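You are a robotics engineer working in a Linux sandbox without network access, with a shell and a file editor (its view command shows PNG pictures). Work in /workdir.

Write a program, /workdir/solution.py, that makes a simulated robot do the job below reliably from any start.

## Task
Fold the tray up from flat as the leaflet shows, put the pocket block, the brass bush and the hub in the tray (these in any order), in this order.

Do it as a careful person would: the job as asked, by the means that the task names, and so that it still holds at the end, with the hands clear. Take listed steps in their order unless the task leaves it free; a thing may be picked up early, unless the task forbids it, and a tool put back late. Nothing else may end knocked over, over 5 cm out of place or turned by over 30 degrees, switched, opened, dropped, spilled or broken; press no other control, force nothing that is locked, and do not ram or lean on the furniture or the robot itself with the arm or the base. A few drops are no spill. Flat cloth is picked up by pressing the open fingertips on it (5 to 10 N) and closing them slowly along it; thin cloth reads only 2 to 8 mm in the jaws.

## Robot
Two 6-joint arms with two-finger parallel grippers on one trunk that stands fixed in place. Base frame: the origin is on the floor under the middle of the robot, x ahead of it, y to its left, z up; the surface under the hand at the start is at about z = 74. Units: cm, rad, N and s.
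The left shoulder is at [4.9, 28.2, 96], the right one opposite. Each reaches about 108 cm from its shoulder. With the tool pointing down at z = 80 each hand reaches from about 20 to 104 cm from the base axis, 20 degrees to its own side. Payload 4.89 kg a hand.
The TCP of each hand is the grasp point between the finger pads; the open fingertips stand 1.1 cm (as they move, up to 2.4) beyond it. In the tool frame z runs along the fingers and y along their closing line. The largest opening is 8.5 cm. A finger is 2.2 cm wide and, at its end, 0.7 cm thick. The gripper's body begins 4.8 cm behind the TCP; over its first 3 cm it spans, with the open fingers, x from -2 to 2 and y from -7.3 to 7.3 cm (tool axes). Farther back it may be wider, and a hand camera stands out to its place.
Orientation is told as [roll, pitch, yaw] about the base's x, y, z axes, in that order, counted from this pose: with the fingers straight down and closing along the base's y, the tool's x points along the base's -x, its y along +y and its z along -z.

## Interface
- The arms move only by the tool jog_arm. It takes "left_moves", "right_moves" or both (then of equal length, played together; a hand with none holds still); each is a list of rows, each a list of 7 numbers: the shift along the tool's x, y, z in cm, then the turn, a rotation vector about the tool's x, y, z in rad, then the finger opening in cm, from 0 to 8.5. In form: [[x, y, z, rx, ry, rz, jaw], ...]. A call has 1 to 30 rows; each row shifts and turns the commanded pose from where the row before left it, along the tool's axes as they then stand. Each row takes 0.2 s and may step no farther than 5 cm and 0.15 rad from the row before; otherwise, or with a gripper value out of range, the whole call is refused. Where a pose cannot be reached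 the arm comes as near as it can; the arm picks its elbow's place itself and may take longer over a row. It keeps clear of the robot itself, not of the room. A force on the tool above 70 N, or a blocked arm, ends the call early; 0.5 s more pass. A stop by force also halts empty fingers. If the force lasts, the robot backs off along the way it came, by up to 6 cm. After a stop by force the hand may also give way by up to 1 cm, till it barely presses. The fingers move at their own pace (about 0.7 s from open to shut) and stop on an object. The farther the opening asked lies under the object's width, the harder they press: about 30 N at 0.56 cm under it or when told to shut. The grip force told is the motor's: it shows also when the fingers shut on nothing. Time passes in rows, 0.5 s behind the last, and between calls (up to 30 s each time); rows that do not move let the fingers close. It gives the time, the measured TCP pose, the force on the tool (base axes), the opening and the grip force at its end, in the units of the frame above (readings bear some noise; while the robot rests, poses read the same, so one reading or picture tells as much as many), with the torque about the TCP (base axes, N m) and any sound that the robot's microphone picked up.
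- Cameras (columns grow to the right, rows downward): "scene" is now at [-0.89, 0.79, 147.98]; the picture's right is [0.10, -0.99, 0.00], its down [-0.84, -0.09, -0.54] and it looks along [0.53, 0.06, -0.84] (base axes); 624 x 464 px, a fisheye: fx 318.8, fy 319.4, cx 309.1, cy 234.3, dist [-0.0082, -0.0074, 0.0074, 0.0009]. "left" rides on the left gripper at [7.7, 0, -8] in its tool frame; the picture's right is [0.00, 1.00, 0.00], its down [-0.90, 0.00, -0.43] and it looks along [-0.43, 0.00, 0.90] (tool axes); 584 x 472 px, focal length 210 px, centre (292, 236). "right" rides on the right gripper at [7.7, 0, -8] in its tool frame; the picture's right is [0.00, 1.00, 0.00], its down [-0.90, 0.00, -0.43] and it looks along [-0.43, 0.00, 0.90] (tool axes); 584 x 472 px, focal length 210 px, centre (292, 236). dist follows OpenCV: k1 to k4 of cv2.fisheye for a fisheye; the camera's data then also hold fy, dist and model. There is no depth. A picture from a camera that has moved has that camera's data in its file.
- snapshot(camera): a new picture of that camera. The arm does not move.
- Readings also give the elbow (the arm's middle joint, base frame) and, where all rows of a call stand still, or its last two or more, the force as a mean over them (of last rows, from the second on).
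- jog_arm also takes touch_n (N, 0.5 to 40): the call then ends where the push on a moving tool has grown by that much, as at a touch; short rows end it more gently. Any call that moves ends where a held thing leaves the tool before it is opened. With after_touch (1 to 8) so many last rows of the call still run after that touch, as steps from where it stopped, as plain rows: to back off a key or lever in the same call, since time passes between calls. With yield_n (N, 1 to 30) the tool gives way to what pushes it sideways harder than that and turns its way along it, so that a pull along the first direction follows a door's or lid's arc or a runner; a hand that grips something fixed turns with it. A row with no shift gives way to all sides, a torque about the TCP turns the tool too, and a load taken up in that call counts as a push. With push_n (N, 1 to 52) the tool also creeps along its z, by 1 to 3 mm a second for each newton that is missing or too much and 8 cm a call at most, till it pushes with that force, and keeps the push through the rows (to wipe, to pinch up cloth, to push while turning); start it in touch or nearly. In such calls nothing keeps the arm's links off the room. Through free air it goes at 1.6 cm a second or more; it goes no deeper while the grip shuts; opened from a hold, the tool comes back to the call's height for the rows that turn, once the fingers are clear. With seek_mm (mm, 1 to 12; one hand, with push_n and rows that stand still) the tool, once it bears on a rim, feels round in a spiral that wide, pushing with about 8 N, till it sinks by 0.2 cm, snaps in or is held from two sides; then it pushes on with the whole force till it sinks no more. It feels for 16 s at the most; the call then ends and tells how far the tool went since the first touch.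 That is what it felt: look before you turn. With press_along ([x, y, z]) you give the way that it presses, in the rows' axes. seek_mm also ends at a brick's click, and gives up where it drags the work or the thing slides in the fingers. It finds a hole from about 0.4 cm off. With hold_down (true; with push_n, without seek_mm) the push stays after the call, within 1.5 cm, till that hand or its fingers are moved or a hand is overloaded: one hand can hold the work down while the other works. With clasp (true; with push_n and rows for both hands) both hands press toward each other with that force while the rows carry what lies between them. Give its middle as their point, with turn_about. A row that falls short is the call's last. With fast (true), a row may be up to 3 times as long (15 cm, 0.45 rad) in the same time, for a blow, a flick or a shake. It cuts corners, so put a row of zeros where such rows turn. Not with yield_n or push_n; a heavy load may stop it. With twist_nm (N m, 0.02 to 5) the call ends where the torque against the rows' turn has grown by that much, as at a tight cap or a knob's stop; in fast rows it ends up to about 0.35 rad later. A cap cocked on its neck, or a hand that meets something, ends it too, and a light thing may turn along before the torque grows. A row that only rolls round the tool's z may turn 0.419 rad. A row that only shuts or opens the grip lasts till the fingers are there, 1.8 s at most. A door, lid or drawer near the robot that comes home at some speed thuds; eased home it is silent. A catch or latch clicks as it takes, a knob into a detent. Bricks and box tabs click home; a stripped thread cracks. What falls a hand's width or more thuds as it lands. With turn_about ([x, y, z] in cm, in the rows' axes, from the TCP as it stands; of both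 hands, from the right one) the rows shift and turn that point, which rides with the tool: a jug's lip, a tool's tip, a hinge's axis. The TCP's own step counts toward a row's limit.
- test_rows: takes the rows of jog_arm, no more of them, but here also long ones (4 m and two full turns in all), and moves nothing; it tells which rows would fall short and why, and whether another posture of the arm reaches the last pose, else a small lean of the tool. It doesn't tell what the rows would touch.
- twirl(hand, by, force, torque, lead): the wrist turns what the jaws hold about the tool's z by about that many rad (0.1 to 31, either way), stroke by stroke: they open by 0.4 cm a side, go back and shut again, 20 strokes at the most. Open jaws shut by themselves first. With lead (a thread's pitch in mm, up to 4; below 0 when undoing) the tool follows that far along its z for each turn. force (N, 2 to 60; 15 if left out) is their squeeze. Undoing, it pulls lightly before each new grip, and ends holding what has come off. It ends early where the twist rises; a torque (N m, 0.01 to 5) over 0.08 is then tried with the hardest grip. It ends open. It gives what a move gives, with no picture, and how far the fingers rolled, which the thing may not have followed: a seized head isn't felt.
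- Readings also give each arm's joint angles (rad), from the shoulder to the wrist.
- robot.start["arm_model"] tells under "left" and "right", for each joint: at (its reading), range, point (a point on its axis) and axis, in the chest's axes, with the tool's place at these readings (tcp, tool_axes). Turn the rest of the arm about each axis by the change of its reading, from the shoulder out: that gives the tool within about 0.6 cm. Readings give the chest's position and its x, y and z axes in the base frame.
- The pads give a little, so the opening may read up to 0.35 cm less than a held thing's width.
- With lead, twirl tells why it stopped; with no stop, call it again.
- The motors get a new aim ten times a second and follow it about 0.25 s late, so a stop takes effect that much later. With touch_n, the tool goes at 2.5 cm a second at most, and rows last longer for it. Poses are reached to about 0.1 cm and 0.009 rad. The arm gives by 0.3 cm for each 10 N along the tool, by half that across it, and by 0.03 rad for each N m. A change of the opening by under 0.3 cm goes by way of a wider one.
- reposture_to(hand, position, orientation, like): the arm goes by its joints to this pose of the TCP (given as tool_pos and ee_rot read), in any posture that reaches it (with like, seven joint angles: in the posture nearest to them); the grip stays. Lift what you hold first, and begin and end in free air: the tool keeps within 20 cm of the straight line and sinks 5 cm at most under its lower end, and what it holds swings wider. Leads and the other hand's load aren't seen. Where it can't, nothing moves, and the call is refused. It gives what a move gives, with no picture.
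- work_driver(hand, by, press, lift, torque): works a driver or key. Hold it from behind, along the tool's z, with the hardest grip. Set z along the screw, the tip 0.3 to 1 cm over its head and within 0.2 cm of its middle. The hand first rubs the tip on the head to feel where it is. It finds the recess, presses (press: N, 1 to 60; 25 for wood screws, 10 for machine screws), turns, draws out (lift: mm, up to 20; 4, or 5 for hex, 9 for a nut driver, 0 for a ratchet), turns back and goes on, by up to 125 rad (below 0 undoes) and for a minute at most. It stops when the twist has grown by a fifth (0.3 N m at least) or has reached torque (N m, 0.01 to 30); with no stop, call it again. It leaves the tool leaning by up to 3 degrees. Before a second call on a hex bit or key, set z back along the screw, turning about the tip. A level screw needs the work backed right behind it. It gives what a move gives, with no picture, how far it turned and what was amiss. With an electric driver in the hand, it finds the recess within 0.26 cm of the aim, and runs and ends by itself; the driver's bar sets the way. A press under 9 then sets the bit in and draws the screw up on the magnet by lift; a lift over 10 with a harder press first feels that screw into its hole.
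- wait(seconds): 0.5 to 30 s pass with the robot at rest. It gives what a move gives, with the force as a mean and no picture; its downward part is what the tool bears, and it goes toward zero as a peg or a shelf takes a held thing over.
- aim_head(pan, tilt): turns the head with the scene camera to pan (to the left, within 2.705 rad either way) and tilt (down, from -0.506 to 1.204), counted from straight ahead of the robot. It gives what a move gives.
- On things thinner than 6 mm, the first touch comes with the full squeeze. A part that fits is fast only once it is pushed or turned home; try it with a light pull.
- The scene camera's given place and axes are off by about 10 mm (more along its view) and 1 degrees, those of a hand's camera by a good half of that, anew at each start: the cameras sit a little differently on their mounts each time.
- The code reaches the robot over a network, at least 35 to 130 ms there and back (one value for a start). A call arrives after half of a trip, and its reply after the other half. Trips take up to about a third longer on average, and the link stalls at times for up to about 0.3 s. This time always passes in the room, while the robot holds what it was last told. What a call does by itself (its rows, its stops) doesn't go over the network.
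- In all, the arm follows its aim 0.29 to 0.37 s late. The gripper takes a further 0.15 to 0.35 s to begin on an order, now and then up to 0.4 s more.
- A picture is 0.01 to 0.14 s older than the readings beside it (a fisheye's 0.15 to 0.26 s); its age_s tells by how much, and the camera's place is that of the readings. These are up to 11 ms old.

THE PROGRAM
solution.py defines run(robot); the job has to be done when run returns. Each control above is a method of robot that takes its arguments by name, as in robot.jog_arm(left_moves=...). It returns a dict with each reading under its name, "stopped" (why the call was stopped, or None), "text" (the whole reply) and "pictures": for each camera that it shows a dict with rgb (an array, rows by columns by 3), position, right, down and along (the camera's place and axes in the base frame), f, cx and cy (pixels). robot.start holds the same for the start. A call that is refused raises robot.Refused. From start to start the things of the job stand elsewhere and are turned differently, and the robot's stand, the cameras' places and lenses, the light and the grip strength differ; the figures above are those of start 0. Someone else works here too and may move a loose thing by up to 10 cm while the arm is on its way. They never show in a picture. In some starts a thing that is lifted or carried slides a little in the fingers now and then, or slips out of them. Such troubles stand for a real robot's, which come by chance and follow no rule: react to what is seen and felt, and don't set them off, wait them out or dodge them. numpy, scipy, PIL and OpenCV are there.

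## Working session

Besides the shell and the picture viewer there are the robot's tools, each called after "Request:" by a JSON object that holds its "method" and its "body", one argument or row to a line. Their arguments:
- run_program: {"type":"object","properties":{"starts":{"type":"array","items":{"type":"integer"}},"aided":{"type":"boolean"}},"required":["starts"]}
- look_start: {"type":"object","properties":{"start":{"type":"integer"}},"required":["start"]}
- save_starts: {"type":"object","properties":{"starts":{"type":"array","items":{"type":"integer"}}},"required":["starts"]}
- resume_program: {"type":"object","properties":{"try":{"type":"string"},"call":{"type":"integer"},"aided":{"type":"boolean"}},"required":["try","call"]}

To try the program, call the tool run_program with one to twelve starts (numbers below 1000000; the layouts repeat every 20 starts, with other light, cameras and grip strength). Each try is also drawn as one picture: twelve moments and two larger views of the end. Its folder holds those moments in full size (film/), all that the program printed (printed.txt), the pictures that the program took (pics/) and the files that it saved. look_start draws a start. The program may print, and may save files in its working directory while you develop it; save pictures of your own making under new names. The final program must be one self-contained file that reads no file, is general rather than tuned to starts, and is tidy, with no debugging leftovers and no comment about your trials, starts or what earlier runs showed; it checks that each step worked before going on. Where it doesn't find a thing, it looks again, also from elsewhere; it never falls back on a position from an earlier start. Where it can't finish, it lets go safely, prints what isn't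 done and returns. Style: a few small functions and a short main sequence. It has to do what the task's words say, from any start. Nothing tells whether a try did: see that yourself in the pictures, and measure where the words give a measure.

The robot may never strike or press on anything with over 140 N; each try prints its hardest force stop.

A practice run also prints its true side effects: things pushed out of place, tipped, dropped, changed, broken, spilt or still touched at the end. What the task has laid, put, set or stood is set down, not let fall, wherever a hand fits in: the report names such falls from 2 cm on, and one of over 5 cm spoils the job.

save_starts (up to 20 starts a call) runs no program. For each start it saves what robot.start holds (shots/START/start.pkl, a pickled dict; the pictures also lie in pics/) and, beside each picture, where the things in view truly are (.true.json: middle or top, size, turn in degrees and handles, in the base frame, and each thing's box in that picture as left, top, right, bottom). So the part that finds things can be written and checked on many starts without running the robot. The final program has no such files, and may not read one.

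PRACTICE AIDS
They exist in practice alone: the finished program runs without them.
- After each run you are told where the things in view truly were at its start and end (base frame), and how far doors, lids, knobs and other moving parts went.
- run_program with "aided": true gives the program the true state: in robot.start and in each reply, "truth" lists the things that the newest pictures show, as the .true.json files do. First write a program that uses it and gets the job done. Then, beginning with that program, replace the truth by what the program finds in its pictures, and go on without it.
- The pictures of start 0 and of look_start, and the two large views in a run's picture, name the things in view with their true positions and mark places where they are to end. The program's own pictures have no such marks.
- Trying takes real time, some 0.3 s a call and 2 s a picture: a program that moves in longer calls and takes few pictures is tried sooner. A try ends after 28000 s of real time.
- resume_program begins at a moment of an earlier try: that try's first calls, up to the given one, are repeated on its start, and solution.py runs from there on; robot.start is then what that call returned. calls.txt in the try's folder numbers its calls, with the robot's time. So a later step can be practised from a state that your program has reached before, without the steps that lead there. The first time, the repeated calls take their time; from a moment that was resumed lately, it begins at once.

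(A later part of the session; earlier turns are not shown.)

```bash
cd /workdir && sed -n 172,245p runs/041_start19/trace.txt | cut -c1-250; sed -n 195,225p runs/041_start19/calls.txt | cut -c1-200
```

```text
184 388s lock_end |R c -0.00 -10.70 4.43 t 0.04 -10.72 4.84 F -0 -1 10 w 6.62/2  
185 390s lock_end/review/withdraw/rise |L c -0.00 10.30 11.89 t 0.05 10.12 11.97 F 0 -0 0 w 0.02/25 |r c -0.00 -10.70 4.45 t 0.01 -10.72 4.81 F 0 -1 8 w 6.69/2  
186 393s lock_end/review/withdraw |L c 3.00 12.00 15.00 t 3.06 11.88 15.10 F 1 0 1 w 0.02/25 |r c -0.00 -10.70 4.45 t 0.00 -10.71 4.79 F -0 -1 10 w 6.69/2  
187 394s lock_end/review/withdraw/rise |R c -0.00 -10.70 11.63 t -0.02 -10.75 5.52 F 1 -1 -0 w 6.55/0 STOP stopped in row 3 (right hand): the held thing left the tool; the commanded pose is now the measured one 
188 395s lock_end/review/withdraw/rise |L c 3.06 11.87 15.10 t 3.04 11.85 15.16 F -0 -0 0 w 0.02/25 |R c -0.00 -10.70 11.63 t -0.20 -10.71 11.73 F 1 0 0 w 6.55/0  
189 398s lock_end/review/withdraw |R c 3.00 -12.00 15.00 t 2.92 -11.98 15.06 F -0 -0 -0 w 0.00/26  
191 SEE lock_end/review/follow_tray q 1.00 at 56.0 1.0 -26.1 err -0.08 0.00 w+=89/88 e-+=86/90 e++=89/90 e--=88/87 e+-=88/87 o+=90/89 t+=90/92 i+=90/87
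192 401s lock_end/raise_end/hold_floor |L c -0.00 2.06 9.23 t 0.11 1.89 9.38 F -0 0 0 w 0.02/26  
193 SEE aise_end/hold_floor/check_tray/follow_tray q 0.99 at 56.0 1.0 -26.1 err -0.08 -0.00 w-=91/90 w+=89/88 e-+=86/90 e++=89/90 e--=88/87 e+-=88/87 o+=90/89 t+=90/92 i+=90/87
194 402s lock_end/raise_end/hold_floor |L c -0.00 2.06 1.73 t -0.32 2.04 1.69 F 0 -0 -0 w 0.02/26  
195 404s lock_end/raise_end/hold_floor |L c -0.00 2.06 -0.27 t 0.26 2.51 0.72 F -10 -2 29 w 0.02/25  
196 406s lock_end/raise_end/hold_floor/lean_on |L c -0.25 1.91 -0.32 t 0.16 2.32 0.74 F -4 -1 27 w 0.02/26  
197 407s lock_end/raise_end/hold_floor/lean_on |L c -0.34 1.78 -0.45 t 0.12 2.30 0.69 F -3 2 29 w 0.02/25  
198 SEE aise_end/hold_floor/check_tray/follow_tray q 0.99 at 56.2 1.0 -26.0 err -0.06 -0.04 w-=91/90 w+=89/88 e-+=86/90 e++=89/90 e--=88/87 e+-=88/87 o+=90/90 t+=90/95 i+=90/85
199 411s lock_end/raise_end/stand_flap/prise |l c -0.56 1.71 -0.45 t -0.08 2.25 0.66 F -3 1 30 w 0.02/25 |R c -0.00 -23.30 1.00 t -0.16 -23.29 0.92 F -1 1 1 w 0.00/26  
200 412s lock_end/raise_end/stand_flap/prise |l c -0.56 1.71 -0.45 t -0.09 2.25 0.66 F -3 1 29 w 0.02/25 |R c -0.00 -23.30 0.20 t 0.05 -23.31 0.24 F 0 -0 -0 w 0.00/26  
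201 415s lock_end/raise_end/stand_flap/prise |l c -0.56 1.71 -0.45 t -0.09 2.24 0.66 F -0 2 29 w 0.02/26 |R c -0.00 -22.23 0.07 t 0.09 -22.57 0.04 F 0 -10 1 w 0.00/24  
202 416s lock_end/raise_end/stand_flap/prise |l c -0.56 1.71 -0.45 t -0.10 2.24 0.66 F -2 1 30 w 0.02/26 |R c -0.00 -22.14 0.07 t 0.09 -22.56 0.01 F 0 -11 0 w 0.00/24  
203 417s lock_end/raise_end/stand_flap/prise |l c -0.56 1.71 -0.45 t -0.14 2.21 0.43 F 0 -2 5 w 0.02/25 |R c -0.00 -20.05 3.89 t 0.07 -21.78 2.05 F 0 0 -0 w 0.00/26 STOP stopped in row 4 (left hand): the force on the tool passed its limit at 70 N (th
204 419s let_go/rise |R c 0.07 -21.78 12.00 t 0.20 -21.92 12.15 F -1 1 1 w 0.00/27  stops so far: 1, the hardest at 70 N
205 420s let_go/rise |L c -0.14 2.21 11.99 t -0.38 2.38 11.96 F 1 -1 -0 w 0.02/26  stops so far: 1, the hardest at 70 N
206 422s withdraw/rise |L c -0.14 2.21 12.03 t -0.23 2.29 11.98 F 0 -0 -0 w 0.02/26  stops so far: 1, the hardest at 70 N
207 425s withdraw |L c 3.00 12.00 15.00 t 2.96 12.08 14.86 F -0 0 1 w 0.02/26 |R c 3.00 -12.00 15.00 t 3.11 -12.01 15.01 F 0 0 -1 w 0.00/26  stops so far: 1, the hardest at 70 N
209 SEE follow_tray q 1.00 at 56.5 1.5 -26.1 err -0.05 -0.00 w+=89/88 e-+=86/90 e++=89/90 e--=88/87 e+-=88/87 o+=90/90 t+=90/95 i+=90/85
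210 428s lock_end/raise_end/hold_floor |L c -0.00 2.06 9.23 t 0.02 1.87 9.36 F 0 1 -0 w 0.02/25  stops so far: 1, the hardest at 70 N
211 SEE aise_end/hold_floor/check_tray/follow_tray q 0.99 at 56.5 1.5 -26.1 err -0.05 -0.01 w-=91/90 w+=89/88 e-+=86/90 e++=89/90 e--=88/87 e+-=88/87 o+=90/90 t+=90/95 i+=90/85
212 430s lock_end/raise_end/hold_floor |L c 0.00 2.06 1.73 t -0.10 1.93 1.77 F -0 0 1 w 0.02/25  stops so far: 1, the hardest at 70 N
213 431s lock_end/raise_end/hold_floor |L c 0.00 2.06 -0.27 t 0.21 2.34 0.75 F -7 -2 28 w 0.02/25  stops so far: 1, the hardest at 70 N
214 433s lock_end/raise_end/hold_floor/lean_on |L c -0.19 1.91 -0.33 t 0.14 2.27 0.73 F -2 -1 30 w 0.02/26  stops so far: 1, the hardest at 70 N
215 434s lock_end/raise_end/hold_floor/lean_on |L c -0.23 1.77 -0.33 t 0.13 2.24 0.73 F -2 1 29 w 0.02/25  stops so far: 1, the hardest at 70 N
216 SEE aise_end/hold_floor/check_tray/follow_tray q 0.99 at 56.5 1.5 -26.1 err 0.01 -0.01 w-=91/90 w+=89/88 e-+=86/90 e++=89/90 e--=88/87 e+-=88/87 o+=90/90 t+=90/95 i+=90/85
217 438s lock_end/raise_end/stand_flap/prise |l c -0.28 1.75 -0.33 t 0.07 2.21 0.73 F -2 2 29 w 0.02/26 |R c 0.00 -23.30 1.00 t 0.01 -23.56 1.01 F 1 -1 -1 w 0.00/26  stops so far: 1, the hardest at 70 N
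218 439s lock_end/raise_end/stand_flap/prise |l c -0.28 1.75 -0.33 t 0.08 2.20 0.73 F -1 2 29 w 0.02/26 |R c 0.00 -23.30 0.20 t -0.01 -23.32 0.19 F 0 0 0 w 0.00/26  stops so far: 1, the hardest at 70 N
219 442s lock_end/raise_end/stand_flap/prise |l c -0.28 1.75 -0.33 t 0.04 2.13 0.57 F -2 1 26 w 0.02/26 |R c -0.00 -22.23 0.07 t -0.12 -22.34 0.09 F 0 -9 3 w 0.00/24  stops so far: 1, the hardest at 70 N
220 443s lock_end/raise_end/stand_flap/prise |l c -0.28 1.75 -0.33 t 0.04 2.14 0.58 F -2 1 27 w 0.02/26 |R c -0.00 -22.10 0.07 t -0.13 -22.33 0.10 F 0 -12 2 w 0.00/24  stops so far: 1, the hardest at 70 N
221 444s lock_end/raise_end/stand_flap/prise |R c -0.00 -20.03 3.86 t -0.03 -22.00 0.55 F 0 -0 -1 w 0.00/26 STOP stopped in row 3 (left hand): the force on the tool passed its limit at 70 N (the readings are from after the  stops so far: 2, the harde
222 445s let_go/rise |R c -0.03 -22.00 12.00 t -0.07 -22.05 11.99 F -1 1 1 w 0.00/26  stops so far: 2, the hardest at 70 N
223 447s let_go/rise |L c -0.02 2.09 11.99 t 0.01 2.08 11.80 F 0 -0 0 w 0.02/26  stops so far: 2, the hardest at 70 N
224 448s withdraw/rise |L c -0.02 2.09 12.19 t -0.03 2.16 12.16 F -0 -0 1 w 0.02/25  stops so far: 2, the hardest at 70 N
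225 450s withdraw/rise |R c -0.03 -22.00 12.04 t 0.01 -22.00 11.93 F -0 0 0 w 0.00/26  stops so far: 2, the hardest at 70 N
226 453s withdraw |L c 3.00 12.00 15.00 t 3.14 12.19 14.98 F 0 0 -1 w 0.02/25 |R c 3.00 -12.00 15.00 t 2.93 -11.98 14.96 F -0 0 1 w 0.00/26  stops so far: 2, the hardest at 70 N
228 SEE follow_tray q 1.00 at 56.8 2.1 -26.0 err -0.03 -0.02 w+=89/88 e-+=86/90 e++=89/90 e--=88/87 e+-=88/87 o+=90/90 t+=90/95 i+=90/85
229 456s lock_end/raise_end/hold_floor |L c -0.00 2.06 9.23 t -0.16 1.90 9.19 F 0 -0 -0 w 0.02/25  stops so far: 2, the hardest at 70 N
230 SEE aise_end/hold_floor/check_tray/follow_tray q 0.98 at 56.8 2.1 -26.0 err -0.03 -0.03 w-=91/90 w+=89/88 e-+=86/90 e++=89/90 e--=88/87 e+-=88/87 o+=90/90 t+=89/95 i+=90/85
231 458s lock_end/raise_end/hold_floor |L c -0.00 2.06 1.73 t 0.04 2.05 1.75 F -0 0 -0 w 0.02/25  stops so far: 2, the hardest at 70 N
232 459s lock_end/raise_end/hold_floor |L c -0.00 2.06 -0.27 t 0.19 2.36 0.78 F -6 -2 28 w 0.02/25  stops so far: 2, the hardest at 70 N
233 461s lock_end/raise_end/hold_floor/lean_on |L c -0.15 1.90 -0.33 t 0.15 2.28 0.77 F -3 -0 30 w 0.02/25  stops so far: 2, the hardest at 70 N
234 462s lock_end/raise_end/hold_floor/lean_on |L c -0.23 1.80 -0.34 t 0.09 2.26 0.77 F -1 1 29 w 0.02/26  stops so far: 2, the hardest at 70 N
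235 SEE aise_end/hold_floor/check_tray/follow_tray q 0.99 at 56.8 2.1 -26.0 err -0.02 -0.04 w-=91/90 w+=89/88 e-+=86/90 e++=89/90 e--=88/87 e+-=88/87 o+=90/90 t+=89/95 i+=90/85
236 466s lock_end/raise_end/stand_flap/prise |l c -0.24 1.81 -0.34 t 0.06 2.26 0.76 F -1 0 29 w 0.02/25 |R c -0.00 -23.30 1.00 t 0.06 -23.55 1.06 F 0 0 0 w 0.00/26  stops so far: 2, the hardest at 70 N
237 467s lock_end/raise_end/stand_flap/prise |l c -0.24 1.81 -0.34 t 0.06 2.26 0.76 F -1 1 30 w 0.02/24 |R c -0.00 -23.30 0.20 t -0.01 -23.24 0.25 F -0 0 -0 w 0.00/26  stops so far: 2, the hardest at 70 N
238 470s lock_end/raise_end/stand_flap/prise |l c -0.24 1.81 -0.34 t 0.05 2.27 0.76 F -0 2 28 w 0.02/25 |R c 0.00 -22.23 0.07 t -0.04 -22.55 0.01 F 0 -14 3 w 0.00/24  stops so far: 2, the hardest at 70 N
239 471s lock_end/raise_end/stand_flap/prise |l c -0.24 1.81 -0.34 t 0.05 2.27 0.76 F 0 2 29 w 0.02/26 |R c -0.00 -22.28 0.07 t -0.04 -22.54 0.00 F -0 -10 2 w 0.00/24  stops so far: 2, the hardest at 70 N
240 472s lock_end/raise_end/stand_flap/prise |l c -0.24 1.81 -0.34 t 0.05 2.28 0.75 F 0 1 29 w 0.02/25 |R c -0.00 -20.13 4.01 t -0.06 -20.14 4.02 F 0 -4 2 w 0.00/24  stops so far: 2, the hardest at 70 N
241 474s lock_end/raise_end/stand_flap/prise |l c -0.24 1.81 -0.34 t 0.05 2.28 0.74 F -1 0 29 w 0.02/25 |R c 0.00 -23.05 0.65 t -0.11 -22.86 0.58 F 0 0 -1 w 0.00/26  stops so far: 2, the hardest at 70 N
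242 481s lock_end/raise_end/stand_flap |l c -0.24 1.81 -0.34 t 0.05 2.27 0.74 F -0 2 27 w 0.02/25 |R c -0.00 -9.44 8.56 t -0.06 -9.29 8.53 F -1 -2 2 w 0.00/24  stops so far: 2, the hardest at 70 N
244 493s lock_end/raise_end/stand_flap |l c -0.24 1.81 -0.34 t 0.06 2.23 0.74 F -1 2 27 w 0.02/25 |R c 0.00 -17.70 8.00 t 0.05 -17.53 8.13 F -0 0 -1 w 0.00/26  stops so far: 2, the hardest at 70 N
245 495s lock_end/raise_end/review/withdraw/rise |l c -0.24 1.81 -0.34 t 0.06 2.22 0.74 F -1 0 27 w 0.02/25 |R c 0.00 -17.70 11.87 t -0.00 -17.49 11.82 F 1 -0 0 w 0.00/26  stops so far: 2, the hardest at 70 N
246 499s lock_end/raise_end/review/withdraw |l c -0.24 1.81 -0.34 t 0.06 2.22 0.73 F -1 0 27 w 0.02/26 |R c 3.00 -12.00 15.00 t 3.04 -11.86 14.89 F 0 -1 0 w 0.00/26  stops so far: 2, the hardest at 70 N
247 500s lock_end/raise_end/review/withdraw/rise |L c -0.24 1.81 10.93 t -0.20 1.86 10.94 F 1 -1 0 w 0.02/26  stops so far: 2, the hardest at 70 N
248 502s lock_end/raise_end/review/withdraw |L c 3.00 12.00 15.00 t 2.95 12.18 15.06 F 0 0 0 w 0.02/26  stops so far: 2, the hardest at 70 N
250 SEE lock_end/raise_end/review/follow_tray q 0.97 at 56.8 2.2 -26.1 err 0.01 -0.01 w+=90/88 e-+=86/90 e++=89/90 e--=88/90 e+-=88/90 o+=90/90 t+=89/94 i+=90/85 o-=50/51 t-=2/3 i-=23/20
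251 504s lock_end/hold_floor |L c 0.00 2.06 9.23 t 0.14 1.91 9.24 F -0 0 1 w 0.02/26  stops so far: 2, the hardest at 70 N
252 SEE lock_end/hold_floor/check_tray/follow_tray q 0.95 at 56.8 2.2 -26.1 err 0.02 -0.01 w-=91/90 w+=89/88 e-+=86/90 e++=89/90 e+-=88/90 o+=90/90 t+=89/94 i+=90/85 o-=51/51 t-=2/3 i-=22/20
253 506s lock_end/hold_floor |L c 0.00 2.06 1.73 t 0.04 1.99 1.78 F -0 1 0 w 0.02/26  stops so far: 2, the hardest at 70 N
254 507s lock_end/hold_floor |L c 0.00 2.06 -0.27 t 0.04 2.21 0.78 F -3 -2 28 w 0.02/25  stops so far: 2, the hardest at 70 N
255 509s lock_end/hold_floor/lean_on |L c -0.08 1.91 -0.33 t 0.02 2.18 0.77 F 1 1 28 w 0.02/26  stops so far: 2, the hardest at 70 N
256 510s lock_end/hold_floor/lean_on |L c -0.05 1.84 -0.43 t 0.05 2.20 0.73 F -3 1 30 w 0.02/25  stops so far: 2, the hardest at 70 N
257 SEE lock_end/hold_floor/check_tray/follow_tray q 0.94 at 56.8 2.2 -26.1 err 0.02 -0.01 w-=91/90 w+=89/88 e-+=86/90 e++=89/90 e--=88/90 e+-=88/90 o+=90/90 t+=89/95 i+=90/84 t-=2/3 i-=23/20
257 SEE lock_end/hold_floor/check_tray/follow_tray q 0.94 at 56.8 2.2 -26.1 err 0.02 -0.01 w-=91/90 w+=89/88 e-+=86/90 e++=89/90 e--=88/90 e+-=88/90 o+=90/90 t+=89/95 i+=90/84 t-=2/3 i-=23/20
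257 SEE lock_end/hold_floor/check_tray/follow_tray q 0.94 at 56.8 2.2 -26.1 err 0.02 -0.01 w-=91/90 w+=89/88 e-+=86/90 e++=89/90 e--=88/90 e+-=88/90 o+=90/90 t+=89/95 i+=90/84 t-=2/3 i-=23/20
257 SEE lock_end/hold_floor/check_tray/follow_tray q 0.94 at 56.8 2.2 -26.1 err 0.02 -0.01 w-=91/90 w+=89/88 e-+=86/90 e++=89/90 e--=88/90 e+-=88/90 o+=90/90 t+=89/95 i+=90/84 t-=2/3 i-=23/20
258 516s lock_end/crease_flap |l c -0.06 1.84 -0.43 t 0.05 2.20 0.73 F -1 1 30 w 0.02/25 |R c 0.00 -19.37 5.59 t 0.10 -19.39 5.58 F 0 1 0 w 0.00/26  stops so far: 2, the hardest at 70 N
259 521s lock_end/crease_flap |l c -0.06 1.84 -0.43 t 0.04 2.18 0.73 F -1 1 29 w 0.02/26 |R c -0.00 -10.25 5.42 t -0.10 -10.19 5.76 F -1 -4 6 w 0.00/24  stops so far: 2, the hardest at 70 N
195 404.1 s jog_arm
196 405.6 s jog_arm
197 407.0 s jog_arm
198 407.1 s snapshot
199 411.4 s jog_arm
200 412.4 s jog_arm
201 414.9 s jog_arm
202 415.9 s jog_arm
203 417.3 s jog_arm
204 418.7 s jog_arm
205 420.4 s jog_arm
206 421.8 s jog_arm
207 425.1 s jog_arm
208 425.3 s snapshot
209 425.3 s snapshot
210 427.8 s jog_arm
211 427.9 s snapshot
212 429.5 s jog_arm
213 431.1 s jog_arm
214 432.6 s jog_arm
215 434.0 s jog_arm
216 434.1 s snapshot
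217 438.3 s jog_arm
218 439.3 s jog_arm
219 441.8 s jog_arm
220 442.8 s jog_arm
221 443.8 s jog_arm
222 445.4 s jog_arm
223 447.1 s jog_arm
224 448.5 s jog_arm
225 450.0 s jog_arm
```

```bash
cd /workdir && for s in 19 8 15 12 13 3; do echo == $s; grep "lean_on" runs/041_start$s/trace.txt | awk 'NR%2==0' | cut -c1-130; done
```

```text
== 19
 40 60s raise_wall/hold_floor/lean_on |R c 2.75 -0.61 -1.15 t 3.00 -0.50 0.32 F 4 -3 30 w 0.02/28  
 63 105s raise_wall/hold_floor/lean_on |L c -3.03 0.35 -0.83 t -2.90 0.57 0.34 F -6 -1 29 w 0.00/26  
 86 151s turn_in_ears/hold_floor/lean_on |R c -0.05 -2.22 -0.71 t -0.08 -1.95 0.34 F -1 -2 23 w 0.02/28  
107 209s turn_in_ears/hold_floor/lean_on |L c -0.02 2.00 -0.36 t -0.12 2.07 0.35 F -1 -0 19 w 0.00/26  
128 266s lock_end/raise_end/hold_floor/lean_on |R c -0.11 -2.00 -0.98 t 0.12 -2.11 0.34 F -0 -2 27 w 0.02/27  
197 407s lock_end/raise_end/hold_floor/lean_on |L c -0.34 1.78 -0.45 t 0.12 2.30 0.69 F -3 2 29 w 0.02/25  
215 434s lock_end/raise_end/hold_floor/lean_on |L c -0.23 1.77 -0.33 t 0.13 2.24 0.73 F -2 1 29 w 0.02/25  stops so far: 1, the ha
234 462s lock_end/raise_end/hold_floor/lean_on |L c -0.23 1.80 -0.34 t 0.09 2.26 0.77 F -1 1 29 w 0.02/26  stops so far: 2, the ha
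256 510s lock_end/hold_floor/lean_on |L c -0.05 1.84 -0.43 t 0.05 2.20 0.73 F -3 1 30 w 0.02/25  stops so far: 2, the hardest at 7
== 8
 23 31s raise_wall/hold_floor/lean_on |L c 2.81 0.69 -1.02 t 2.98 0.44 0.31 F 4 -1 30 w 0.01/23  
 46 78s raise_wall/hold_floor/lean_on |R c -3.07 -0.53 -0.92 t -2.98 -0.63 0.31 F -7 1 29 w 0.00/25  
 69 124s turn_in_ears/hold_floor/lean_on |R c -0.04 -1.97 -0.66 t 0.14 -2.06 0.36 F -0 1 20 w 0.00/25  
 90 183s turn_in_ears/hold_floor/lean_on |L c -0.06 2.14 -0.48 t 0.04 2.09 0.35 F -1 1 20 w 0.01/23  
111 242s lock_end/raise_end/hold_floor/lean_on |R c -0.32 -1.86 -0.85 t -0.00 -2.07 0.31 F -3 -2 27 w 0.00/25  
179 386s lock_end/raise_end/hold_floor/lean_on |L c 0.03 1.90 -0.16 t -0.09 2.00 0.81 F 1 2 27 w 0.00/25  
201 435s lock_end/hold_floor/lean_on |L c 0.06 1.88 -0.28 t -0.02 2.12 0.77 F 1 3 29 w 0.00/25  
== 15
 40 61s raise_wall/hold_floor/lean_on |R c 2.61 -0.62 -0.73 t 2.97 -0.47 0.33 F 2 0 31 w 0.01/27  
 63 106s raise_wall/hold_floor/lean_on |L c -3.04 0.61 -0.83 t -3.09 0.44 0.30 F -6 3 30 w 0.00/26  
 86 152s turn_in_ears/hold_floor/lean_on |R c -0.05 -2.19 -0.52 t 0.08 -1.96 0.34 F -1 -1 19 w 0.01/27  
107 210s turn_in_ears/hold_floor/lean_on |L c -0.18 2.03 -0.67 t 0.04 2.09 0.34 F -2 -2 19 w 0.00/26  
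128 268s lock_end/raise_end/hold_floor/lean_on |R c -0.13 -2.06 -0.95 t 0.10 -2.02 0.31 F -2 -4 30 w 0.01/27  
199 416s lock_end/raise_end/hold_floor/lean_on |L c -0.24 1.94 -0.41 t 0.13 2.02 0.73 F -0 1 27 w 0.00/27  
229 473s lock_end/raise_end/hold_floor/lean_on |L c -0.18 1.74 -0.34 t 0.10 2.24 0.68 F 0 1 30 w 0.00/28  
246 514s lock_end/hold_floor/lean_on |L c -0.12 1.80 -0.44 t 0.06 2.31 0.77 F 0 3 30 w 0.00/27  
== 12
 23 33s raise_wall/hold_floor/lean_on |R c 2.69 -0.66 -1.44 t 3.01 -0.58 0.32 F 5 -3 28 w 0.00/36  
 46 79s raise_wall/hold_floor/lean_on |L c -2.96 0.53 -0.86 t -2.92 0.50 0.35 F -8 -1 30 w 0.01/33  
 69 125s turn_in_ears/hold_floor/lean_on |R c -0.02 -2.30 -0.53 t 0.03 -1.95 0.37 F -1 -0 19 w 0.00/36  
 90 184s turn_in_ears/hold_floor/lean_on |L c -0.21 2.03 -0.50 t 0.22 2.09 0.36 F -1 1 21 w 0.01/33  
111 242s lock_end/raise_end/hold_floor/lean_on |R c 0.03 -2.09 -1.22 t -0.07 -1.92 0.34 F 0 -5 30 w 0.00/36  
182 392s lock_end/raise_end/hold_floor/lean_on |L c -0.25 1.86 -0.17 t 0.02 2.32 0.77 F -2 3 28 w 0.02/32  
212 451s lock_end/raise_end/hold_floor/lean_on |L c -0.23 1.79 -0.36 t 0.16 2.29 0.65 F -2 2 30 w 0.02/32  
239 508s lock_end/hold_floor/lean_on |L c -0.30 1.81 -0.58 t 0.06 2.24 0.68 F -3 2 27 w 0.02/32  
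== 13
 23 31s raise_wall/hold_floor/lean_on |R c 2.63 -0.56 -0.92 t 3.05 -0.55 0.37 F 3 -1 29 w 0.00/15  
 46 80s raise_wall/hold_floor/lean_on |L c -2.96 0.59 -1.24 t -2.96 0.51 0.38 F -9 0 29 w 0.00/22  
 69 127s turn_in_ears/hold_floor/lean_on |R c -0.11 -2.11 -0.46 t -0.07 -2.05 0.38 F -0 -3 19 w 0.00/16  
 90 187s turn_in_ears/hold_floor/lean_on |L c -0.23 2.10 -0.58 t 0.05 1.97 0.40 F 0 -0 16 w 0.00/21  
111 247s lock_end/raise_end/hold_floor/lean_on |R c -0.24 -1.98 -0.78 t 0.03 -2.09 0.36 F -2 -5 30 w 0.00/15  
181 395s lock_end/raise_end/hold_floor/lean_on |L c -0.13 1.88 -0.94 t 0.09 2.12 0.72 F -2 1 28 w 0.03/20  
216 461s lock_end/raise_end/hold_floor/lean_on |L c -0.13 1.86 -0.83 t 0.14 2.22 0.72 F -1 3 28 w 0.03/20  
241 512s lock_end/raise_end/hold_floor/lean_on |L c -0.10 1.86 -0.67 t 0.11 2.28 0.77 F -0 3 29 w 0.03/20  
263 561s lock_end/hold_floor/lean_on |L c -0.15 1.85 -0.77 t 0.11 2.23 0.78 F -2 3 29 w 0.03/20  
== 3
 23 32s raise_wall/hold_floor/lean_on |R c 2.70 -0.70 -1.16 t 3.11 -0.54 0.36 F 5 -1 30 w 0.01/34  
 46 80s raise_wall/hold_floor/lean_on |L c -3.00 0.71 -1.14 t -3.04 0.47 0.33 F -4 -2 27 w 0.00/32  
 69 127s turn_in_ears/hold_floor/lean_on |R c -0.14 -2.17 -0.50 t 0.14 -2.18 0.38 F 0 -4 19 w 0.01/35  
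 90 186s turn_in_ears/hold_floor/lean_on |L c -0.12 1.96 -0.40 t -0.08 2.23 0.35 F -1 -2 20 w 0.00/32  
111 247s lock_end/raise_end/hold_floor/lean_on |R c -0.14 -2.00 -0.74 t 0.08 -1.95 0.35 F 1 -5 30 w 0.01/34  
182 397s lock_end/raise_end/hold_floor/lean_on |L c -0.32 1.75 -0.35 t 0.19 2.39 0.75 F -2 1 29 w 0.00/33  
205 449s lock_end/hold_floor/lean_on |L c -0.23 1.90 -0.79 t 0.13 2.17 0.64 F -1 1 30 w 0.00/33  
```

```bash
cd /workdir && for s in 15 12 13; do echo == $s; cat runs/041_start$s/printed.txt; grep -n "SEE\|let_go" runs/041_start$s/trace.txt | grep -v "check_tray" | cut -c1-220 | uniq -f1| tail -22; done
```

```text
== 15
roll over and lock the right end: not done yet
The tray is folded and filled.
48: 57 SEE raise_wall/review/follow_tray q 0.99 at 50.3 -5.0 -17.1 err 0.01 0.05 w-=80/79
69: 80 SEE raise_wall/review/follow_tray q 1.00 at 50.3 -5.1 -17.4 err 0.06 0.05 w+=79/79
87:101 SEE turn_in_ears/review/follow_tray q 1.00 at 50.3 -5.0 -17.5 err 0.07 0.08 w+=77/76 e++=88/90 e-+=88/90
105:122 SEE turn_in_ears/review/follow_tray q 1.00 at 50.2 -5.0 -17.5 err 0.04 0.03 w+=75/75 e+-=88/90 e--=88/89 e++=89/90 e-+=88/90
125:144 SEE lock_end/raise_end/review/follow_tray q 0.98 at 50.3 -4.9 -17.5 err 0.01 -0.00 w+=76/75 e+-=88/90 e--=88/89 e++=89/90 e-+=88/90 o+=47/48 i+=24/23
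172:193 SEE lock_end/review/follow_tray q 1.00 at 50.6 -5.0 -17.4 err 0.07 0.03 w+=88/88 e+-=88/87 e--=88/88 e++=89/90 e-+=87/90 o+=90/89 t+=90/90 i+=90/89
197:220 SEE lock_end/raise_end/review/follow_tray q 0.96 at 50.8 -4.2 -17.4 err 0.07 0.08 w+=88/87 e+-=88/87 e--=88/88 e++=89/90 e-+=87/90 t-=3/5 i-=2/11 o+=90/90 t+=90/94 i+=90/85
199:223 SEE follow_tray q 0.99 at 50.8 -4.3 -17.4 err 0.06 0.04 w+=88/87 e+-=88/87 e--=88/88 e++=89/90 e-+=86/90 t-=-0/5 i-=19/11 o+=90/90 t+=90/94 i+=90/85
214:240 SEE lock_end/raise_end/review/follow_tray q 0.99 at 50.9 -3.8 -17.2 err 0.02 0.06 w+=88/87 e+-=88/89 e--=88/89 e++=89/90 e-+=86/90 o-=48/47 t-=2/10 i-=24/17 o+=90/90 t+=90/95 i+=90/85
257:285 SEE lock_end/review/follow_tray q 1.00 at 50.9 -3.7 -17.2 err 0.04 0.09 w+=87/87 e+-=87/90 e--=88/90 e++=89/90 e-+=86/90 o-=90/89 t-=90/93 i-=90/86 o+=90/90 t+=89/95 i+=90/85
270:298 SEE stow/carry/berth/follow_tray q 1.00 at 51.0 -3.7 -17.2 err 0.10 0.08 w+=87/87 w-=89/90 e--=88/90 e++=89/90 e-+=86/90 o-=90/89 t-=90/93 i-=90/86 o+=91/90 t+=89/95 i+=90/85
288:316 SEE stow/carry/berth/follow_tray q 1.00 at 51.0 -3.7 -17.3 err 0.13 0.14 w+=89/87 w-=89/90 e+-=87/90 e--=88/90 e-+=86/90 o-=90/89 t-=90/93 i-=90/86 o+=91/90 t+=89/95 i+=90/85
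306:334 SEE stow/carry/berth/follow_tray q 0.95 at 51.1 -3.7 -17.2 err 0.16 0.13 w+=88/87 w-=90/90 e+-=87/90 e--=88/90 e++=89/90 o-=90/89 t-=90/93 i-=90/86 o+=91/89 t+=89/95 i+=90/85
== 12
roll over and lock the right end: not done yet
The tray is folded and filled.
31: 40 SEE raise_wall/review/follow_tray q 0.98 at 51.5 8.3 -38.4 err 0.11 -0.01 
52: 63 SEE raise_wall/review/follow_tray q 0.98 at 51.5 8.2 -38.5 err 0.13 0.03 w+=79/78
70: 84 SEE turn_in_ears/review/follow_tray q 0.98 at 51.5 8.3 -38.6 err 0.13 0.07 w+=75/74 e-+=88/88 e++=89/91
88:105 SEE turn_in_ears/review/follow_tray q 0.99 at 51.5 8.3 -38.6 err 0.12 0.05 w+=75/74 e-+=88/88 e++=90/90 e--=88/89 e+-=88/91
108:127 SEE lock_end/raise_end/review/follow_tray q 0.98 at 51.6 8.3 -38.6 err 0.17 -0.03 w+=75/74 e-+=88/88 e++=90/90 e--=89/89 e+-=89/91 o+=47/48 i+=24/23
158:176 SEE lock_end/review/follow_tray q 1.00 at 51.6 8.2 -38.6 err 0.13 0.01 w+=91/90 e-+=88/90 e++=90/90 e--=89/87 e+-=89/87 o+=90/90 t+=90/93 i+=90/86
183:203 SEE lock_end/raise_end/review/follow_tray q 0.98 at 52.1 8.8 -38.8 err 0.14 -0.01 w+=91/90 e-+=87/90 e++=90/90 e--=89/87 e+-=89/87 o+=91/90 t+=90/95 i+=90/85 t-=8/0 i-=3/13
185:206 SEE follow_tray q 0.98 at 52.1 8.8 -38.8 err 0.11 -0.01 w+=91/90 e-+=86/90 e++=90/90 e--=89/87 e+-=89/87 o+=91/90 t+=90/95 i+=90/85 t-=10/0 i-=3/13
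210:233 SEE lock_end/raise_end/review/follow_tray q 0.98 at 52.2 8.8 -38.7 err 0.10 -0.03 w+=91/90 e-+=86/90 e++=90/90 e--=89/89 e+-=89/90 o+=90/90 t+=90/95 i+=90/85 o-=50/51 t-=2/4 i-=23/19
254:279 SEE lock_end/review/follow_tray q 1.00 at 52.2 9.1 -38.5 err 0.12 0.02 w+=91/90 e-+=86/90 e++=90/90 e--=89/90 e+-=89/90 o+=91/89 t+=89/95 i+=90/84 o-=91/89 t-=90/92 i-=90/88
265:290 SEE stow/carry/berth/follow_tray q 1.00 at 52.3 9.2 -38.6 err 0.19 0.08 w-=89/89 w+=91/90 e-+=86/90 e++=90/90 e--=89/90 o+=91/89 t+=89/95 i+=90/84 o-=91/89 t-=90/92 i-=90/88
283:308 SEE stow/carry/berth/follow_tray q 0.99 at 52.3 9.1 -38.5 err 0.16 -0.02 w-=89/89 w+=91/90 e-+=86/90 e--=89/90 e+-=89/90 o+=91/90 t+=89/95 i+=90/84 o-=91/89 t-=90/92 i-=90/88
301:326 SEE stow/carry/berth/follow_tray q 0.94 at 52.2 9.1 -38.5 err 0.14 -0.04 w-=89/89 w+=91/90 e++=90/90 e--=89/90 e+-=89/90 o+=92/90 t+=89/95 i+=90/84 o-=91/89 t-=90/92 i-=90/88
302:326 SEE stow/carry/berth/follow_tray q 0.94 at 52.3 9.1 -38.5 err 0.16 -0.05 w-=89/89 w+=91/90 e++=90/90 e--=89/90 e+-=89/90 o+=91/90 t+=89/95 i+=90/84 o-=91/89 t-=90/92 i-=90/88
304:326 SEE stow/carry/berth/follow_tray q 0.94 at 52.2 9.1 -38.5 err 0.14 -0.04 w-=89/89 w+=91/90 e++=90/90 e--=89/90 e+-=89/90 o+=92/90 t+=89/95 i+=90/84 o-=91/89 t-=90/92 i-=90/88
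== 13
roll over and lock the right end: not done yet
roll over and lock the right end: not done yet
The tray is folded and filled.
33: 40 SEE raise_wall/review/follow_tray q 0.96 at 63.8 -27.6 -26.1 err 0.10 -0.07 w-=80/80
54: 63 SEE raise_wall/review/follow_tray q 0.96 at 63.8 -27.6 -26.3 err 0.01 -0.05 w+=79/78
72: 84 SEE turn_in_ears/review/follow_tray q 0.95 at 63.8 -27.5 -26.4 err 0.11 -0.01 w+=76/75 e-+=88/90 e++=88/92
90:105 SEE turn_in_ears/review/follow_tray q 0.95 at 63.8 -27.5 -26.3 err 0.08 -0.02 w+=76/75 e-+=88/90 e++=90/92 e--=88/90 e+-=88/91
110:127 SEE lock_end/raise_end/review/follow_tray q 0.95 at 63.8 -27.5 -26.4 err 0.05 -0.07 w+=76/75 e-+=88/90 e++=90/91 e--=88/90 e+-=89/91 o+=46/48 i+=24/23
162:175 SEE lock_end/review/follow_tray q 0.98 at 63.9 -27.4 -26.7 err 0.05 -0.05 w+=89/88 e-+=88/90 e++=90/90 e--=89/89 e+-=89/90 o+=92/89 t+=90/90 i+=90/89
192:207 SEE lock_end/raise_end/review/follow_tray q 0.98 at 64.3 -26.8 -26.8 err 0.09 -0.02 w+=89/88 e-+=86/90 e++=90/90 e--=88/89 e+-=89/90 o+=92/90 t+=90/95 i+=90/85
194:210 SEE follow_tray q 0.98 at 64.3 -26.8 -26.8 err 0.08 -0.03 w+=89/88 e-+=86/90 e++=90/90 e--=89/89 e+-=89/90 o+=92/90 t+=90/95 i+=90/85
214:232 SEE lock_end/raise_end/review/follow_tray q 0.96 at 64.5 -26.4 -26.6 err 0.07 0.01 w+=89/88 e-+=86/90 e++=90/90 e--=88/89 e+-=89/90 o+=92/90 t+=89/94 i+=90/86 t-=6/-1 i-=1/13
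216:235 SEE follow_tray q 0.98 at 64.4 -26.4 -26.6 err 0.05 0.00 w+=89/88 e-+=86/90 e++=90/90 e--=89/89 e+-=89/90 o+=92/90 t+=89/94 i+=90/86 t-=8/-1 i-=2/13
236:257 SEE lock_end/raise_end/review/follow_tray q 0.98 at 64.5 -26.4 -26.5 err 0.10 -0.07 w+=90/88 e-+=86/90 e++=90/90 e--=89/89 e+-=89/90 o+=92/90 t+=89/94 i+=90/85 o-=43/45 i-=28/27
281:301 SEE lock_end/review/follow_tray q 0.99 at 64.5 -26.3 -26.3 err 0.08 -0.04 w+=89/88 e-+=86/90 e++=90/90 e--=89/90 e+-=89/90 o+=92/90 t+=89/95 i+=90/85 o-=91/89 t-=90/91 i-=90/88
294:314 SEE stow/carry/berth/follow_tray q 1.00 at 64.6 -26.2 -26.3 err 0.20 0.07 w-=89/89 w+=89/88 e-+=86/90 e++=90/90 e+-=89/90 o+=92/90 t+=89/95 i+=90/85 o-=90/89 t-=90/91 i-=90/88
312:332 SEE stow/carry/berth/follow_tray q 1.00 at 64.5 -26.4 -26.2 err 0.07 -0.09 w-=89/89 w+=90/88 e-+=86/90 e--=89/90 e+-=89/90 o+=92/90 t+=89/94 i+=90/85 o-=91/89 t-=90/91 i-=90/88
330:350 SEE stow/carry/berth/follow_tray q 0.93 at 64.5 -26.4 -26.2 err 0.07 -0.11 w-=90/89 w+=90/88 e++=90/90 e--=89/90 e+-=89/90 o+=92/90 t+=88/94 i+=90/85 o-=91/89 t-=90/91 i-=90/88
331:350 SEE stow/carry/berth/follow_tray q 0.93 at 64.5 -26.4 -26.2 err 0.10 -0.13 w-=89/89 w+=90/88 e++=90/90 e--=89/90 e+-=89/90 o+=92/90 t+=88/94 i+=90/85 o-=91/89 t-=90/91 i-=90/88
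333:350 SEE stow/carry/berth/follow_tray q 0.93 at 64.5 -26.4 -26.2 err 0.07 -0.11 w-=90/89 w+=90/88 e++=90/90 e--=89/90 e+-=89/90 o+=92/90 t+=88/94 i+=90/85 o-=91/89 t-=90/91 i-=90/88
```

```bash
cd /workdir && sed -n 160,210p runs/041_start12/trace.txt | cut -c1-200; echo; sed -n 93,108p runs/041_start12/trace.txt | cut -c1-200
```

```text
178 SEE aise_end/hold_floor/check_tray/follow_tray q 0.99 at 51.6 8.2 -38.6 err 0.12 -0.00 w-=90/90 w+=91/90 e-+=88/90 e++=90/90 e--=89/87 e+-=89/87 o+=90/90 t+=90/93 i+=90/86
179 387s lock_end/raise_end/hold_floor |L c 0.00 2.06 1.73 t 0.04 2.12 1.94 F 0 0 1 w 0.02/32  
180 389s lock_end/raise_end/hold_floor |L c 0.00 2.06 -0.27 t 0.16 2.42 0.74 F -7 -1 33 w 0.02/31  
181 390s lock_end/raise_end/hold_floor/lean_on |L c -0.17 1.94 -0.14 t 0.06 2.36 0.76 F -3 1 29 w 0.02/32  
182 392s lock_end/raise_end/hold_floor/lean_on |L c -0.25 1.86 -0.17 t 0.02 2.32 0.77 F -2 3 28 w 0.02/32  
183 SEE aise_end/hold_floor/check_tray/follow_tray q 0.99 at 51.6 8.2 -38.6 err 0.12 -0.03 w-=90/90 w+=91/90 e-+=88/90 e++=90/90 e--=89/87 e+-=89/87 o+=90/90 t+=90/95 i+=90/85
184 396s lock_end/raise_end/stand_flap/prise |l c -0.26 1.88 -0.17 t 0.02 2.32 0.74 F -2 2 28 w 0.02/32 |R c 0.00 -23.30 1.00 t -0.10 -23.36 1.12 F 0 -0 0 w 0.01/36  
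185 397s lock_end/raise_end/stand_flap/prise |l c -0.26 1.88 -0.17 t 0.02 2.32 0.74 F -2 2 29 w 0.02/32 |R c 0.00 -23.30 0.20 t -0.01 -23.27 0.24 F -1 0 1 w 0.01/37  
186 400s lock_end/raise_end/stand_flap/prise |l c -0.26 1.88 -0.17 t 0.02 2.31 0.74 F -2 1 27 w 0.02/32 |R c 0.00 -22.23 0.07 t 0.09 -22.62 0.04 F 0 -11 3 w 0.01/35  
187 401s lock_end/raise_end/stand_flap/prise |l c -0.26 1.88 -0.17 t 0.01 2.32 0.74 F -1 2 27 w 0.02/32 |R c -0.00 -22.17 0.07 t 0.07 -22.60 0.04 F 2 -14 4 w 0.01/34  
188 403s lock_end/raise_end/stand_flap/prise |l c -0.26 1.88 -0.17 t -0.01 2.23 0.58 F -1 0 24 w 0.02/32 |R c 0.00 -20.07 3.92 t 0.07 -20.07 3.80 F -1 1 0 w 0.01/36  
189 404s lock_end/raise_end/stand_flap/prise |l c -0.26 1.88 -0.17 t -0.01 2.23 0.58 F -1 1 24 w 0.02/32 |R c 0.00 -23.05 0.65 t 0.14 -23.11 0.65 F 0 0 0 w 0.01/36  
190 406s lock_end/raise_end/stand_flap/prise |l c -0.26 1.88 -0.17 t -0.00 2.22 0.58 F -1 1 24 w 0.02/32 |R c 0.00 -23.30 0.20 t 0.04 -23.33 0.15 F -0 -0 -0 w 0.01/36  
191 408s lock_end/raise_end/stand_flap/prise |l c -0.26 1.88 -0.17 t -0.00 2.22 0.58 F -1 0 24 w 0.02/32 |R c 0.00 -22.20 0.07 t 0.07 -22.22 0.02 F 1 -8 5 w 0.01/34  
192 409s lock_end/raise_end/stand_flap/prise |l c -0.26 1.88 -0.17 t -0.00 2.22 0.58 F -1 0 24 w 0.02/32 |R c 0.00 -21.99 0.07 t 0.07 -22.22 0.02 F 2 -11 5 w 0.01/35  
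193 411s lock_end/raise_end/stand_flap/prise |l c -0.26 1.88 -0.17 t -0.05 2.20 0.48 F -2 1 20 w 0.02/32 |R c 0.00 -19.97 3.77 t 0.01 -20.16 3.78 F 0 -9 7 w 0.01/34  
194 412s lock_end/raise_end/stand_flap/prise |l c -0.26 1.88 -0.17 t -0.05 2.20 0.48 F -2 2 20 w 0.02/32 |R c 0.00 -23.05 0.65 t 0.02 -22.84 0.66 F -1 1 0 w 0.01/36  
195 419s lock_end/raise_end/stand_flap |l c -0.26 1.88 -0.17 t -0.05 2.19 0.48 F -2 1 21 w 0.02/32 |R c 0.00 -9.44 8.56 t 0.17 -9.42 8.50 F -1 -0 2 w 0.01/36  
197 432s lock_end/raise_end/stand_flap |l c -0.26 1.88 -0.17 t -0.04 2.18 0.47 F -1 1 20 w 0.02/31 |R c 0.00 -17.70 8.00 t 0.03 -17.64 7.98 F 0 -0 -1 w 0.01/36  
198 433s lock_end/raise_end/review/withdraw/rise |l c -0.26 1.88 -0.17 t -0.04 2.18 0.47 F -2 1 20 w 0.02/32 |R c 0.00 -17.70 12.02 t 0.03 -17.56 11.98 F -0 0 1 w 0.01/36  
199 436s lock_end/raise_end/review/withdraw |l c -0.26 1.88 -0.17 t -0.04 2.18 0.47 F -1 0 20 w 0.02/32 |R c 3.00 -12.00 15.00 t 3.04 -11.97 14.96 F -0 0 -0 w 0.01/36  
200 438s lock_end/raise_end/review/withdraw/rise |L c -0.26 1.88 11.36 t -0.37 1.82 11.27 F 1 0 0 w 0.02/32  
201 440s lock_end/raise_end/review/withdraw |L c 3.00 12.00 15.00 t 2.69 12.00 14.81 F -0 0 -1 w 0.02/32  
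203 SEE lock_end/raise_end/review/follow_tray q 0.98 at 52.1 8.8 -38.8 err 0.14 -0.01 w+=91/90 e-+=87/90 e++=90/90 e--=89/87 e+-=89/87 o+=91/90 t+=90/95 i+=90/85 t-=8/0 i-=3/13
204 442s withdraw |L c 3.00 12.00 15.00 t 3.01 12.04 15.05 F -0 0 -0 w 0.02/32 |R c 3.00 -12.00 15.00 t 2.97 -11.97 14.96 F 1 0 0 w 0.01/36  
206 SEE follow_tray q 0.98 at 52.1 8.8 -38.8 err 0.11 -0.01 w+=91/90 e-+=86/90 e++=90/90 e--=89/87 e+-=89/87 o+=91/90 t+=90/95 i+=90/85 t-=10/0 i-=3/13
207 445s lock_end/raise_end/hold_floor |L c -0.00 2.06 9.23 t 0.16 2.03 9.24 F 0 0 0 w 0.02/32  
208 SEE aise_end/hold_floor/check_tray/follow_tray q 0.97 at 52.1 8.8 -38.8 err 0.08 -0.04 w-=90/89 w+=91/90 e-+=86/90 e++=90/90 e--=89/87 e+-=89/87 o+=90/90 t+=90/95 i+=90/85 t-=9/0
209 446s lock_end/raise_end/hold_floor |L c 0.00 2.06 1.73 t -0.01 2.10 1.69 F 1 0 1 w 0.02/32  
210 448s lock_end/raise_end/hold_floor |L c 0.00 2.06 -0.27 t 0.22 2.38 0.72 F -8 -3 28 w 0.02/32  
211 450s lock_end/raise_end/hold_floor/lean_on |L c -0.21 1.89 -0.34 t 0.17 2.33 0.66 F -1 -0 29 w 0.02/32  
212 451s lock_end/raise_end/hold_floor/lean_on |L c -0.23 1.79 -0.36 t 0.16 2.29 0.65 F -2 2 30 w 0.02/32  
213 SEE aise_end/hold_floor/check_tray/follow_tray q 0.97 at 52.1 8.7 -38.8 err 0.08 -0.06 w-=90/89 w+=91/90 e-+=86/90 e++=90/90 e--=89/87 e+-=89/87 o+=90/90 t+=90/95 i+=90/85 t-=8/0
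214 456s lock_end/raise_end/stand_flap/prise |l c -0.24 1.80 -0.36 t 0.16 2.28 0.64 F -1 2 30 w 0.02/32 |R c 0.00 -23.30 1.00 t -0.04 -23.25 0.80 F -1 -0 1 w 0.01/36  
215 457s lock_end/raise_end/stand_flap/prise |l c -0.24 1.80 -0.36 t 0.15 2.27 0.64 F -2 1 29 w 0.02/32 |R c 0.00 -23.30 0.20 t 0.05 -23.29 0.27 F -0 0 1 w 0.01/36  
216 459s lock_end/raise_end/stand_flap/prise |l c -0.24 1.80 -0.36 t 0.15 2.26 0.65 F -1 2 30 w 0.02/32 |R c 0.00 -22.23 0.07 t 0.03 -22.44 0.27 F -1 -7 1 w 0.01/35  
217 460s lock_end/raise_end/stand_flap/prise |l c -0.24 1.80 -0.36 t 0.15 2.26 0.65 F -2 2 29 w 0.02/32 |R c 0.00 -22.00 0.07 t 0.07 -22.42 0.26 F -1 -13 3 w 0.01/35  
218 462s lock_end/raise_end/stand_flap/prise |l c -0.24 1.80 -0.36 t 0.15 2.26 0.64 F -1 1 29 w 0.02/31 |R c 0.00 -19.98 3.77 t 0.17 -20.11 4.04 F -0 -3 -1 w 0.01/35  
219 464s lock_end/raise_end/stand_flap/prise |l c -0.24 1.80 -0.36 t 0.15 2.26 0.64 F -2 1 30 w 0.02/31 |R c 0.00 -23.05 0.65 t 0.19 -23.12 0.84 F 0 1 0 w 0.01/36  
220 465s lock_end/raise_end/stand_flap/prise |l c -0.24 1.80 -0.36 t 0.15 2.26 0.64 F -1 1 29 w 0.02/32 |R c 0.00 -23.30 0.20 t 0.10 -23.39 0.43 F 0 -0 -0 w 0.01/37  
221 467s lock_end/raise_end/stand_flap/prise |l c -0.24 1.80 -0.36 t 0.14 2.24 0.64 F -1 1 28 w 0.02/32 |R c 0.00 -22.20 0.07 t 0.03 -22.33 0.01 F 0 -8 4 w 0.01/35  
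222 468s lock_end/raise_end/stand_flap/prise |l c -0.24 1.80 -0.36 t 0.14 2.24 0.64 F -1 2 29 w 0.02/32 |R c -0.00 -21.99 0.07 t 0.03 -22.31 0.01 F -0 -14 5 w 0.01/34  
223 470s lock_end/raise_end/stand_flap/prise |l c -0.24 1.80 -0.36 t 0.15 2.25 0.64 F -2 2 28 w 0.02/32 |R c 0.00 -19.97 3.77 t 0.05 -20.09 3.75 F 1 -3 1 w 0.01/35  
224 472s lock_end/raise_end/stand_flap/prise |l c -0.24 1.80 -0.36 t 0.15 2.25 0.63 F -1 1 29 w 0.02/32 |R c 0.00 -23.05 0.65 t 0.01 -22.94 0.64 F 0 0 1 w 0.01/36  
225 478s lock_end/raise_end/stand_flap |l c -0.24 1.80 -0.36 t 0.15 2.24 0.63 F -2 1 29 w 0.02/32 |R c 0.00 -9.44 8.56 t -0.06 -9.41 8.55 F -1 -1 1 w 0.01/34  
227 491s lock_end/raise_end/stand_flap |l c -0.24 1.80 -0.36 t 0.16 2.22 0.62 F -1 1 29 w 0.02/32 |R c 0.00 -17.70 8.00 t 0.07 -17.66 7.89 F -1 0 0 w 0.01/36  
228 493s lock_end/raise_end/review/withdraw/rise |l c -0.24 1.80 -0.36 t 0.16 2.22 0.62 F -1 1 28 w 0.02/32 |R c 0.00 -17.70 12.11 t -0.01 -17.65 12.05 F 0 -1 0 w 0.01/36  
229 496s lock_end/raise_end/review/withdraw |l c -0.24 1.80 -0.36 t 0.15 2.21 0.61 F -1 0 28 w 0.02/31 |R c 3.00 -12.00 15.00 t 2.95 -11.93 14.87 F 0 -0 0 w 0.01/36  
230 498s lock_end/raise_end/review/withdraw/rise |L c -0.24 1.80 11.03 t -0.24 1.64 10.88 F -0 -0 0 w 0.02/32  
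231 499s lock_end/raise_end/review/withdraw |L c 3.00 12.00 15.00 t 3.13 12.11 15.00 F -0 -0 0 w 0.02/32  
233 SEE lock_end/raise_end/review/follow_tray q 0.98 at 52.2 8.8 -38.7 err 0.10 -0.03 w+=91/90 e-+=86/90 e++=90/90 e--=89/89 e+-=89/90 o+=90/90 t+=90/95 i+=90/85 o-=50/51 t-=2/4 i-=23/19

110 241s lock_end/raise_end/hold_floor/lean_on |R c 0.02 -1.98 -1.02 t -0.05 -1.94 0.35 F 1 -8 25 w 0.00/36  
111 242s lock_end/raise_end/hold_floor/lean_on |R c 0.03 -2.09 -1.22 t -0.07 -1.92 0.34 F 0 -5 30 w 0.00/36  
112 SEE aise_end/hold_floor/check_tray/follow_tray q 1.00 at 51.6 8.3 -38.6 err 0.22 0.01 w-=78/77 w+=75/74 e-+=88/88 e++=90/90 e--=88/89 e+-=88/91
113 247s lock_end/raise_end/stand_flap/prise |L c -0.00 23.30 1.00 t -0.13 23.46 0.98 F -0 0 0 w 0.01/33 |r c 0.01 -2.13 -1.22 t -0.09 -1.96 0.34 F -0 -5 30 w 0.00/36  
114 248s lock_end/raise_end/stand_flap/prise |L c -0.00 23.30 0.20 t -0.01 23.26 0.17 F 0 -0 1 w 0.01/33 |r c 0.01 -2.13 -1.22 t -0.09 -1.95 0.34 F 0 -6 30 w 0.00/35  
115 251s lock_end/raise_end/stand_flap/prise |L c 0.00 22.23 0.07 t -0.02 22.47 0.19 F -1 5 1 w 0.01/35 |r c 0.01 -2.13 -1.22 t -0.09 -1.95 0.34 F 1 -6 31 w 0.00/36  
116 252s lock_end/raise_end/stand_flap/prise |L c 0.00 21.96 0.07 t -0.02 22.46 0.23 F 1 12 1 w 0.01/34 |r c 0.01 -2.13 -1.22 t -0.09 -1.95 0.34 F -0 -4 30 w 0.00/35  
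117 254s lock_end/raise_end/stand_flap/prise |L c 0.00 19.96 3.74 t -0.01 20.21 4.31 F -2 9 9 w 0.01/35 |r c 0.01 -2.13 -1.22 t -0.09 -1.96 0.34 F 0 -4 30 w 0.00/35  
118 255s lock_end/raise_end/stand_flap/prise |L c 0.00 23.05 0.65 t 0.11 22.97 0.74 F 0 -0 0 w 0.01/33 |r c 0.01 -2.13 -1.22 t -0.09 -1.95 0.34 F -0 -5 30 w 0.00/36  
119 262s lock_end/raise_end/stand_flap |L c 0.00 9.44 8.56 t -0.02 9.23 8.70 F 1 1 2 w 0.01/35 |r c 0.01 -2.13 -1.22 t -0.09 -1.95 0.34 F 0 -4 30 w 0.00/36  
121 274s lock_end/raise_end/stand_flap |L c 0.00 17.70 8.00 t -0.04 17.68 8.08 F -0 0 0 w 0.01/33 |r c 0.01 -2.13 -1.22 t -0.09 -1.92 0.34 F -0 -4 30 w 0.00/35  
122 276s lock_end/raise_end/review/withdraw/rise |L c 0.00 17.70 11.92 t -0.01 17.55 12.00 F 0 -2 -0 w 0.01/33 |r c 0.01 -2.13 -1.22 t -0.10 -1.92 0.34 F 1 -4 29 w 0.00/36  
123 279s lock_end/raise_end/review/withdraw |L c 3.00 12.00 15.00 t 3.06 11.83 15.05 F 0 -1 1 w 0.01/33 |r c 0.01 -2.13 -1.22 t -0.09 -1.91 0.34 F -0 -3 30 w 0.00/36  
124 281s lock_end/raise_end/review/withdraw/rise |R c 0.01 -2.13 10.44 t -0.06 -2.01 10.52 F 0 -0 0 w 0.00/36  
125 283s lock_end/raise_end/review/withdraw |R c 3.00 -12.00 15.00 t 2.80 -11.87 15.16 F 1 0 0 w 0.00/36  
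127 SEE lock_end/raise_end/review/follow_tray q 0.98 at 51.6 8.3 -38.6 err 0.17 -0.03 w+=75/74 e-+=88/88 e++=90/90 e--=89/89 e+-=89/91 o+=47/48 i+=24/23
```

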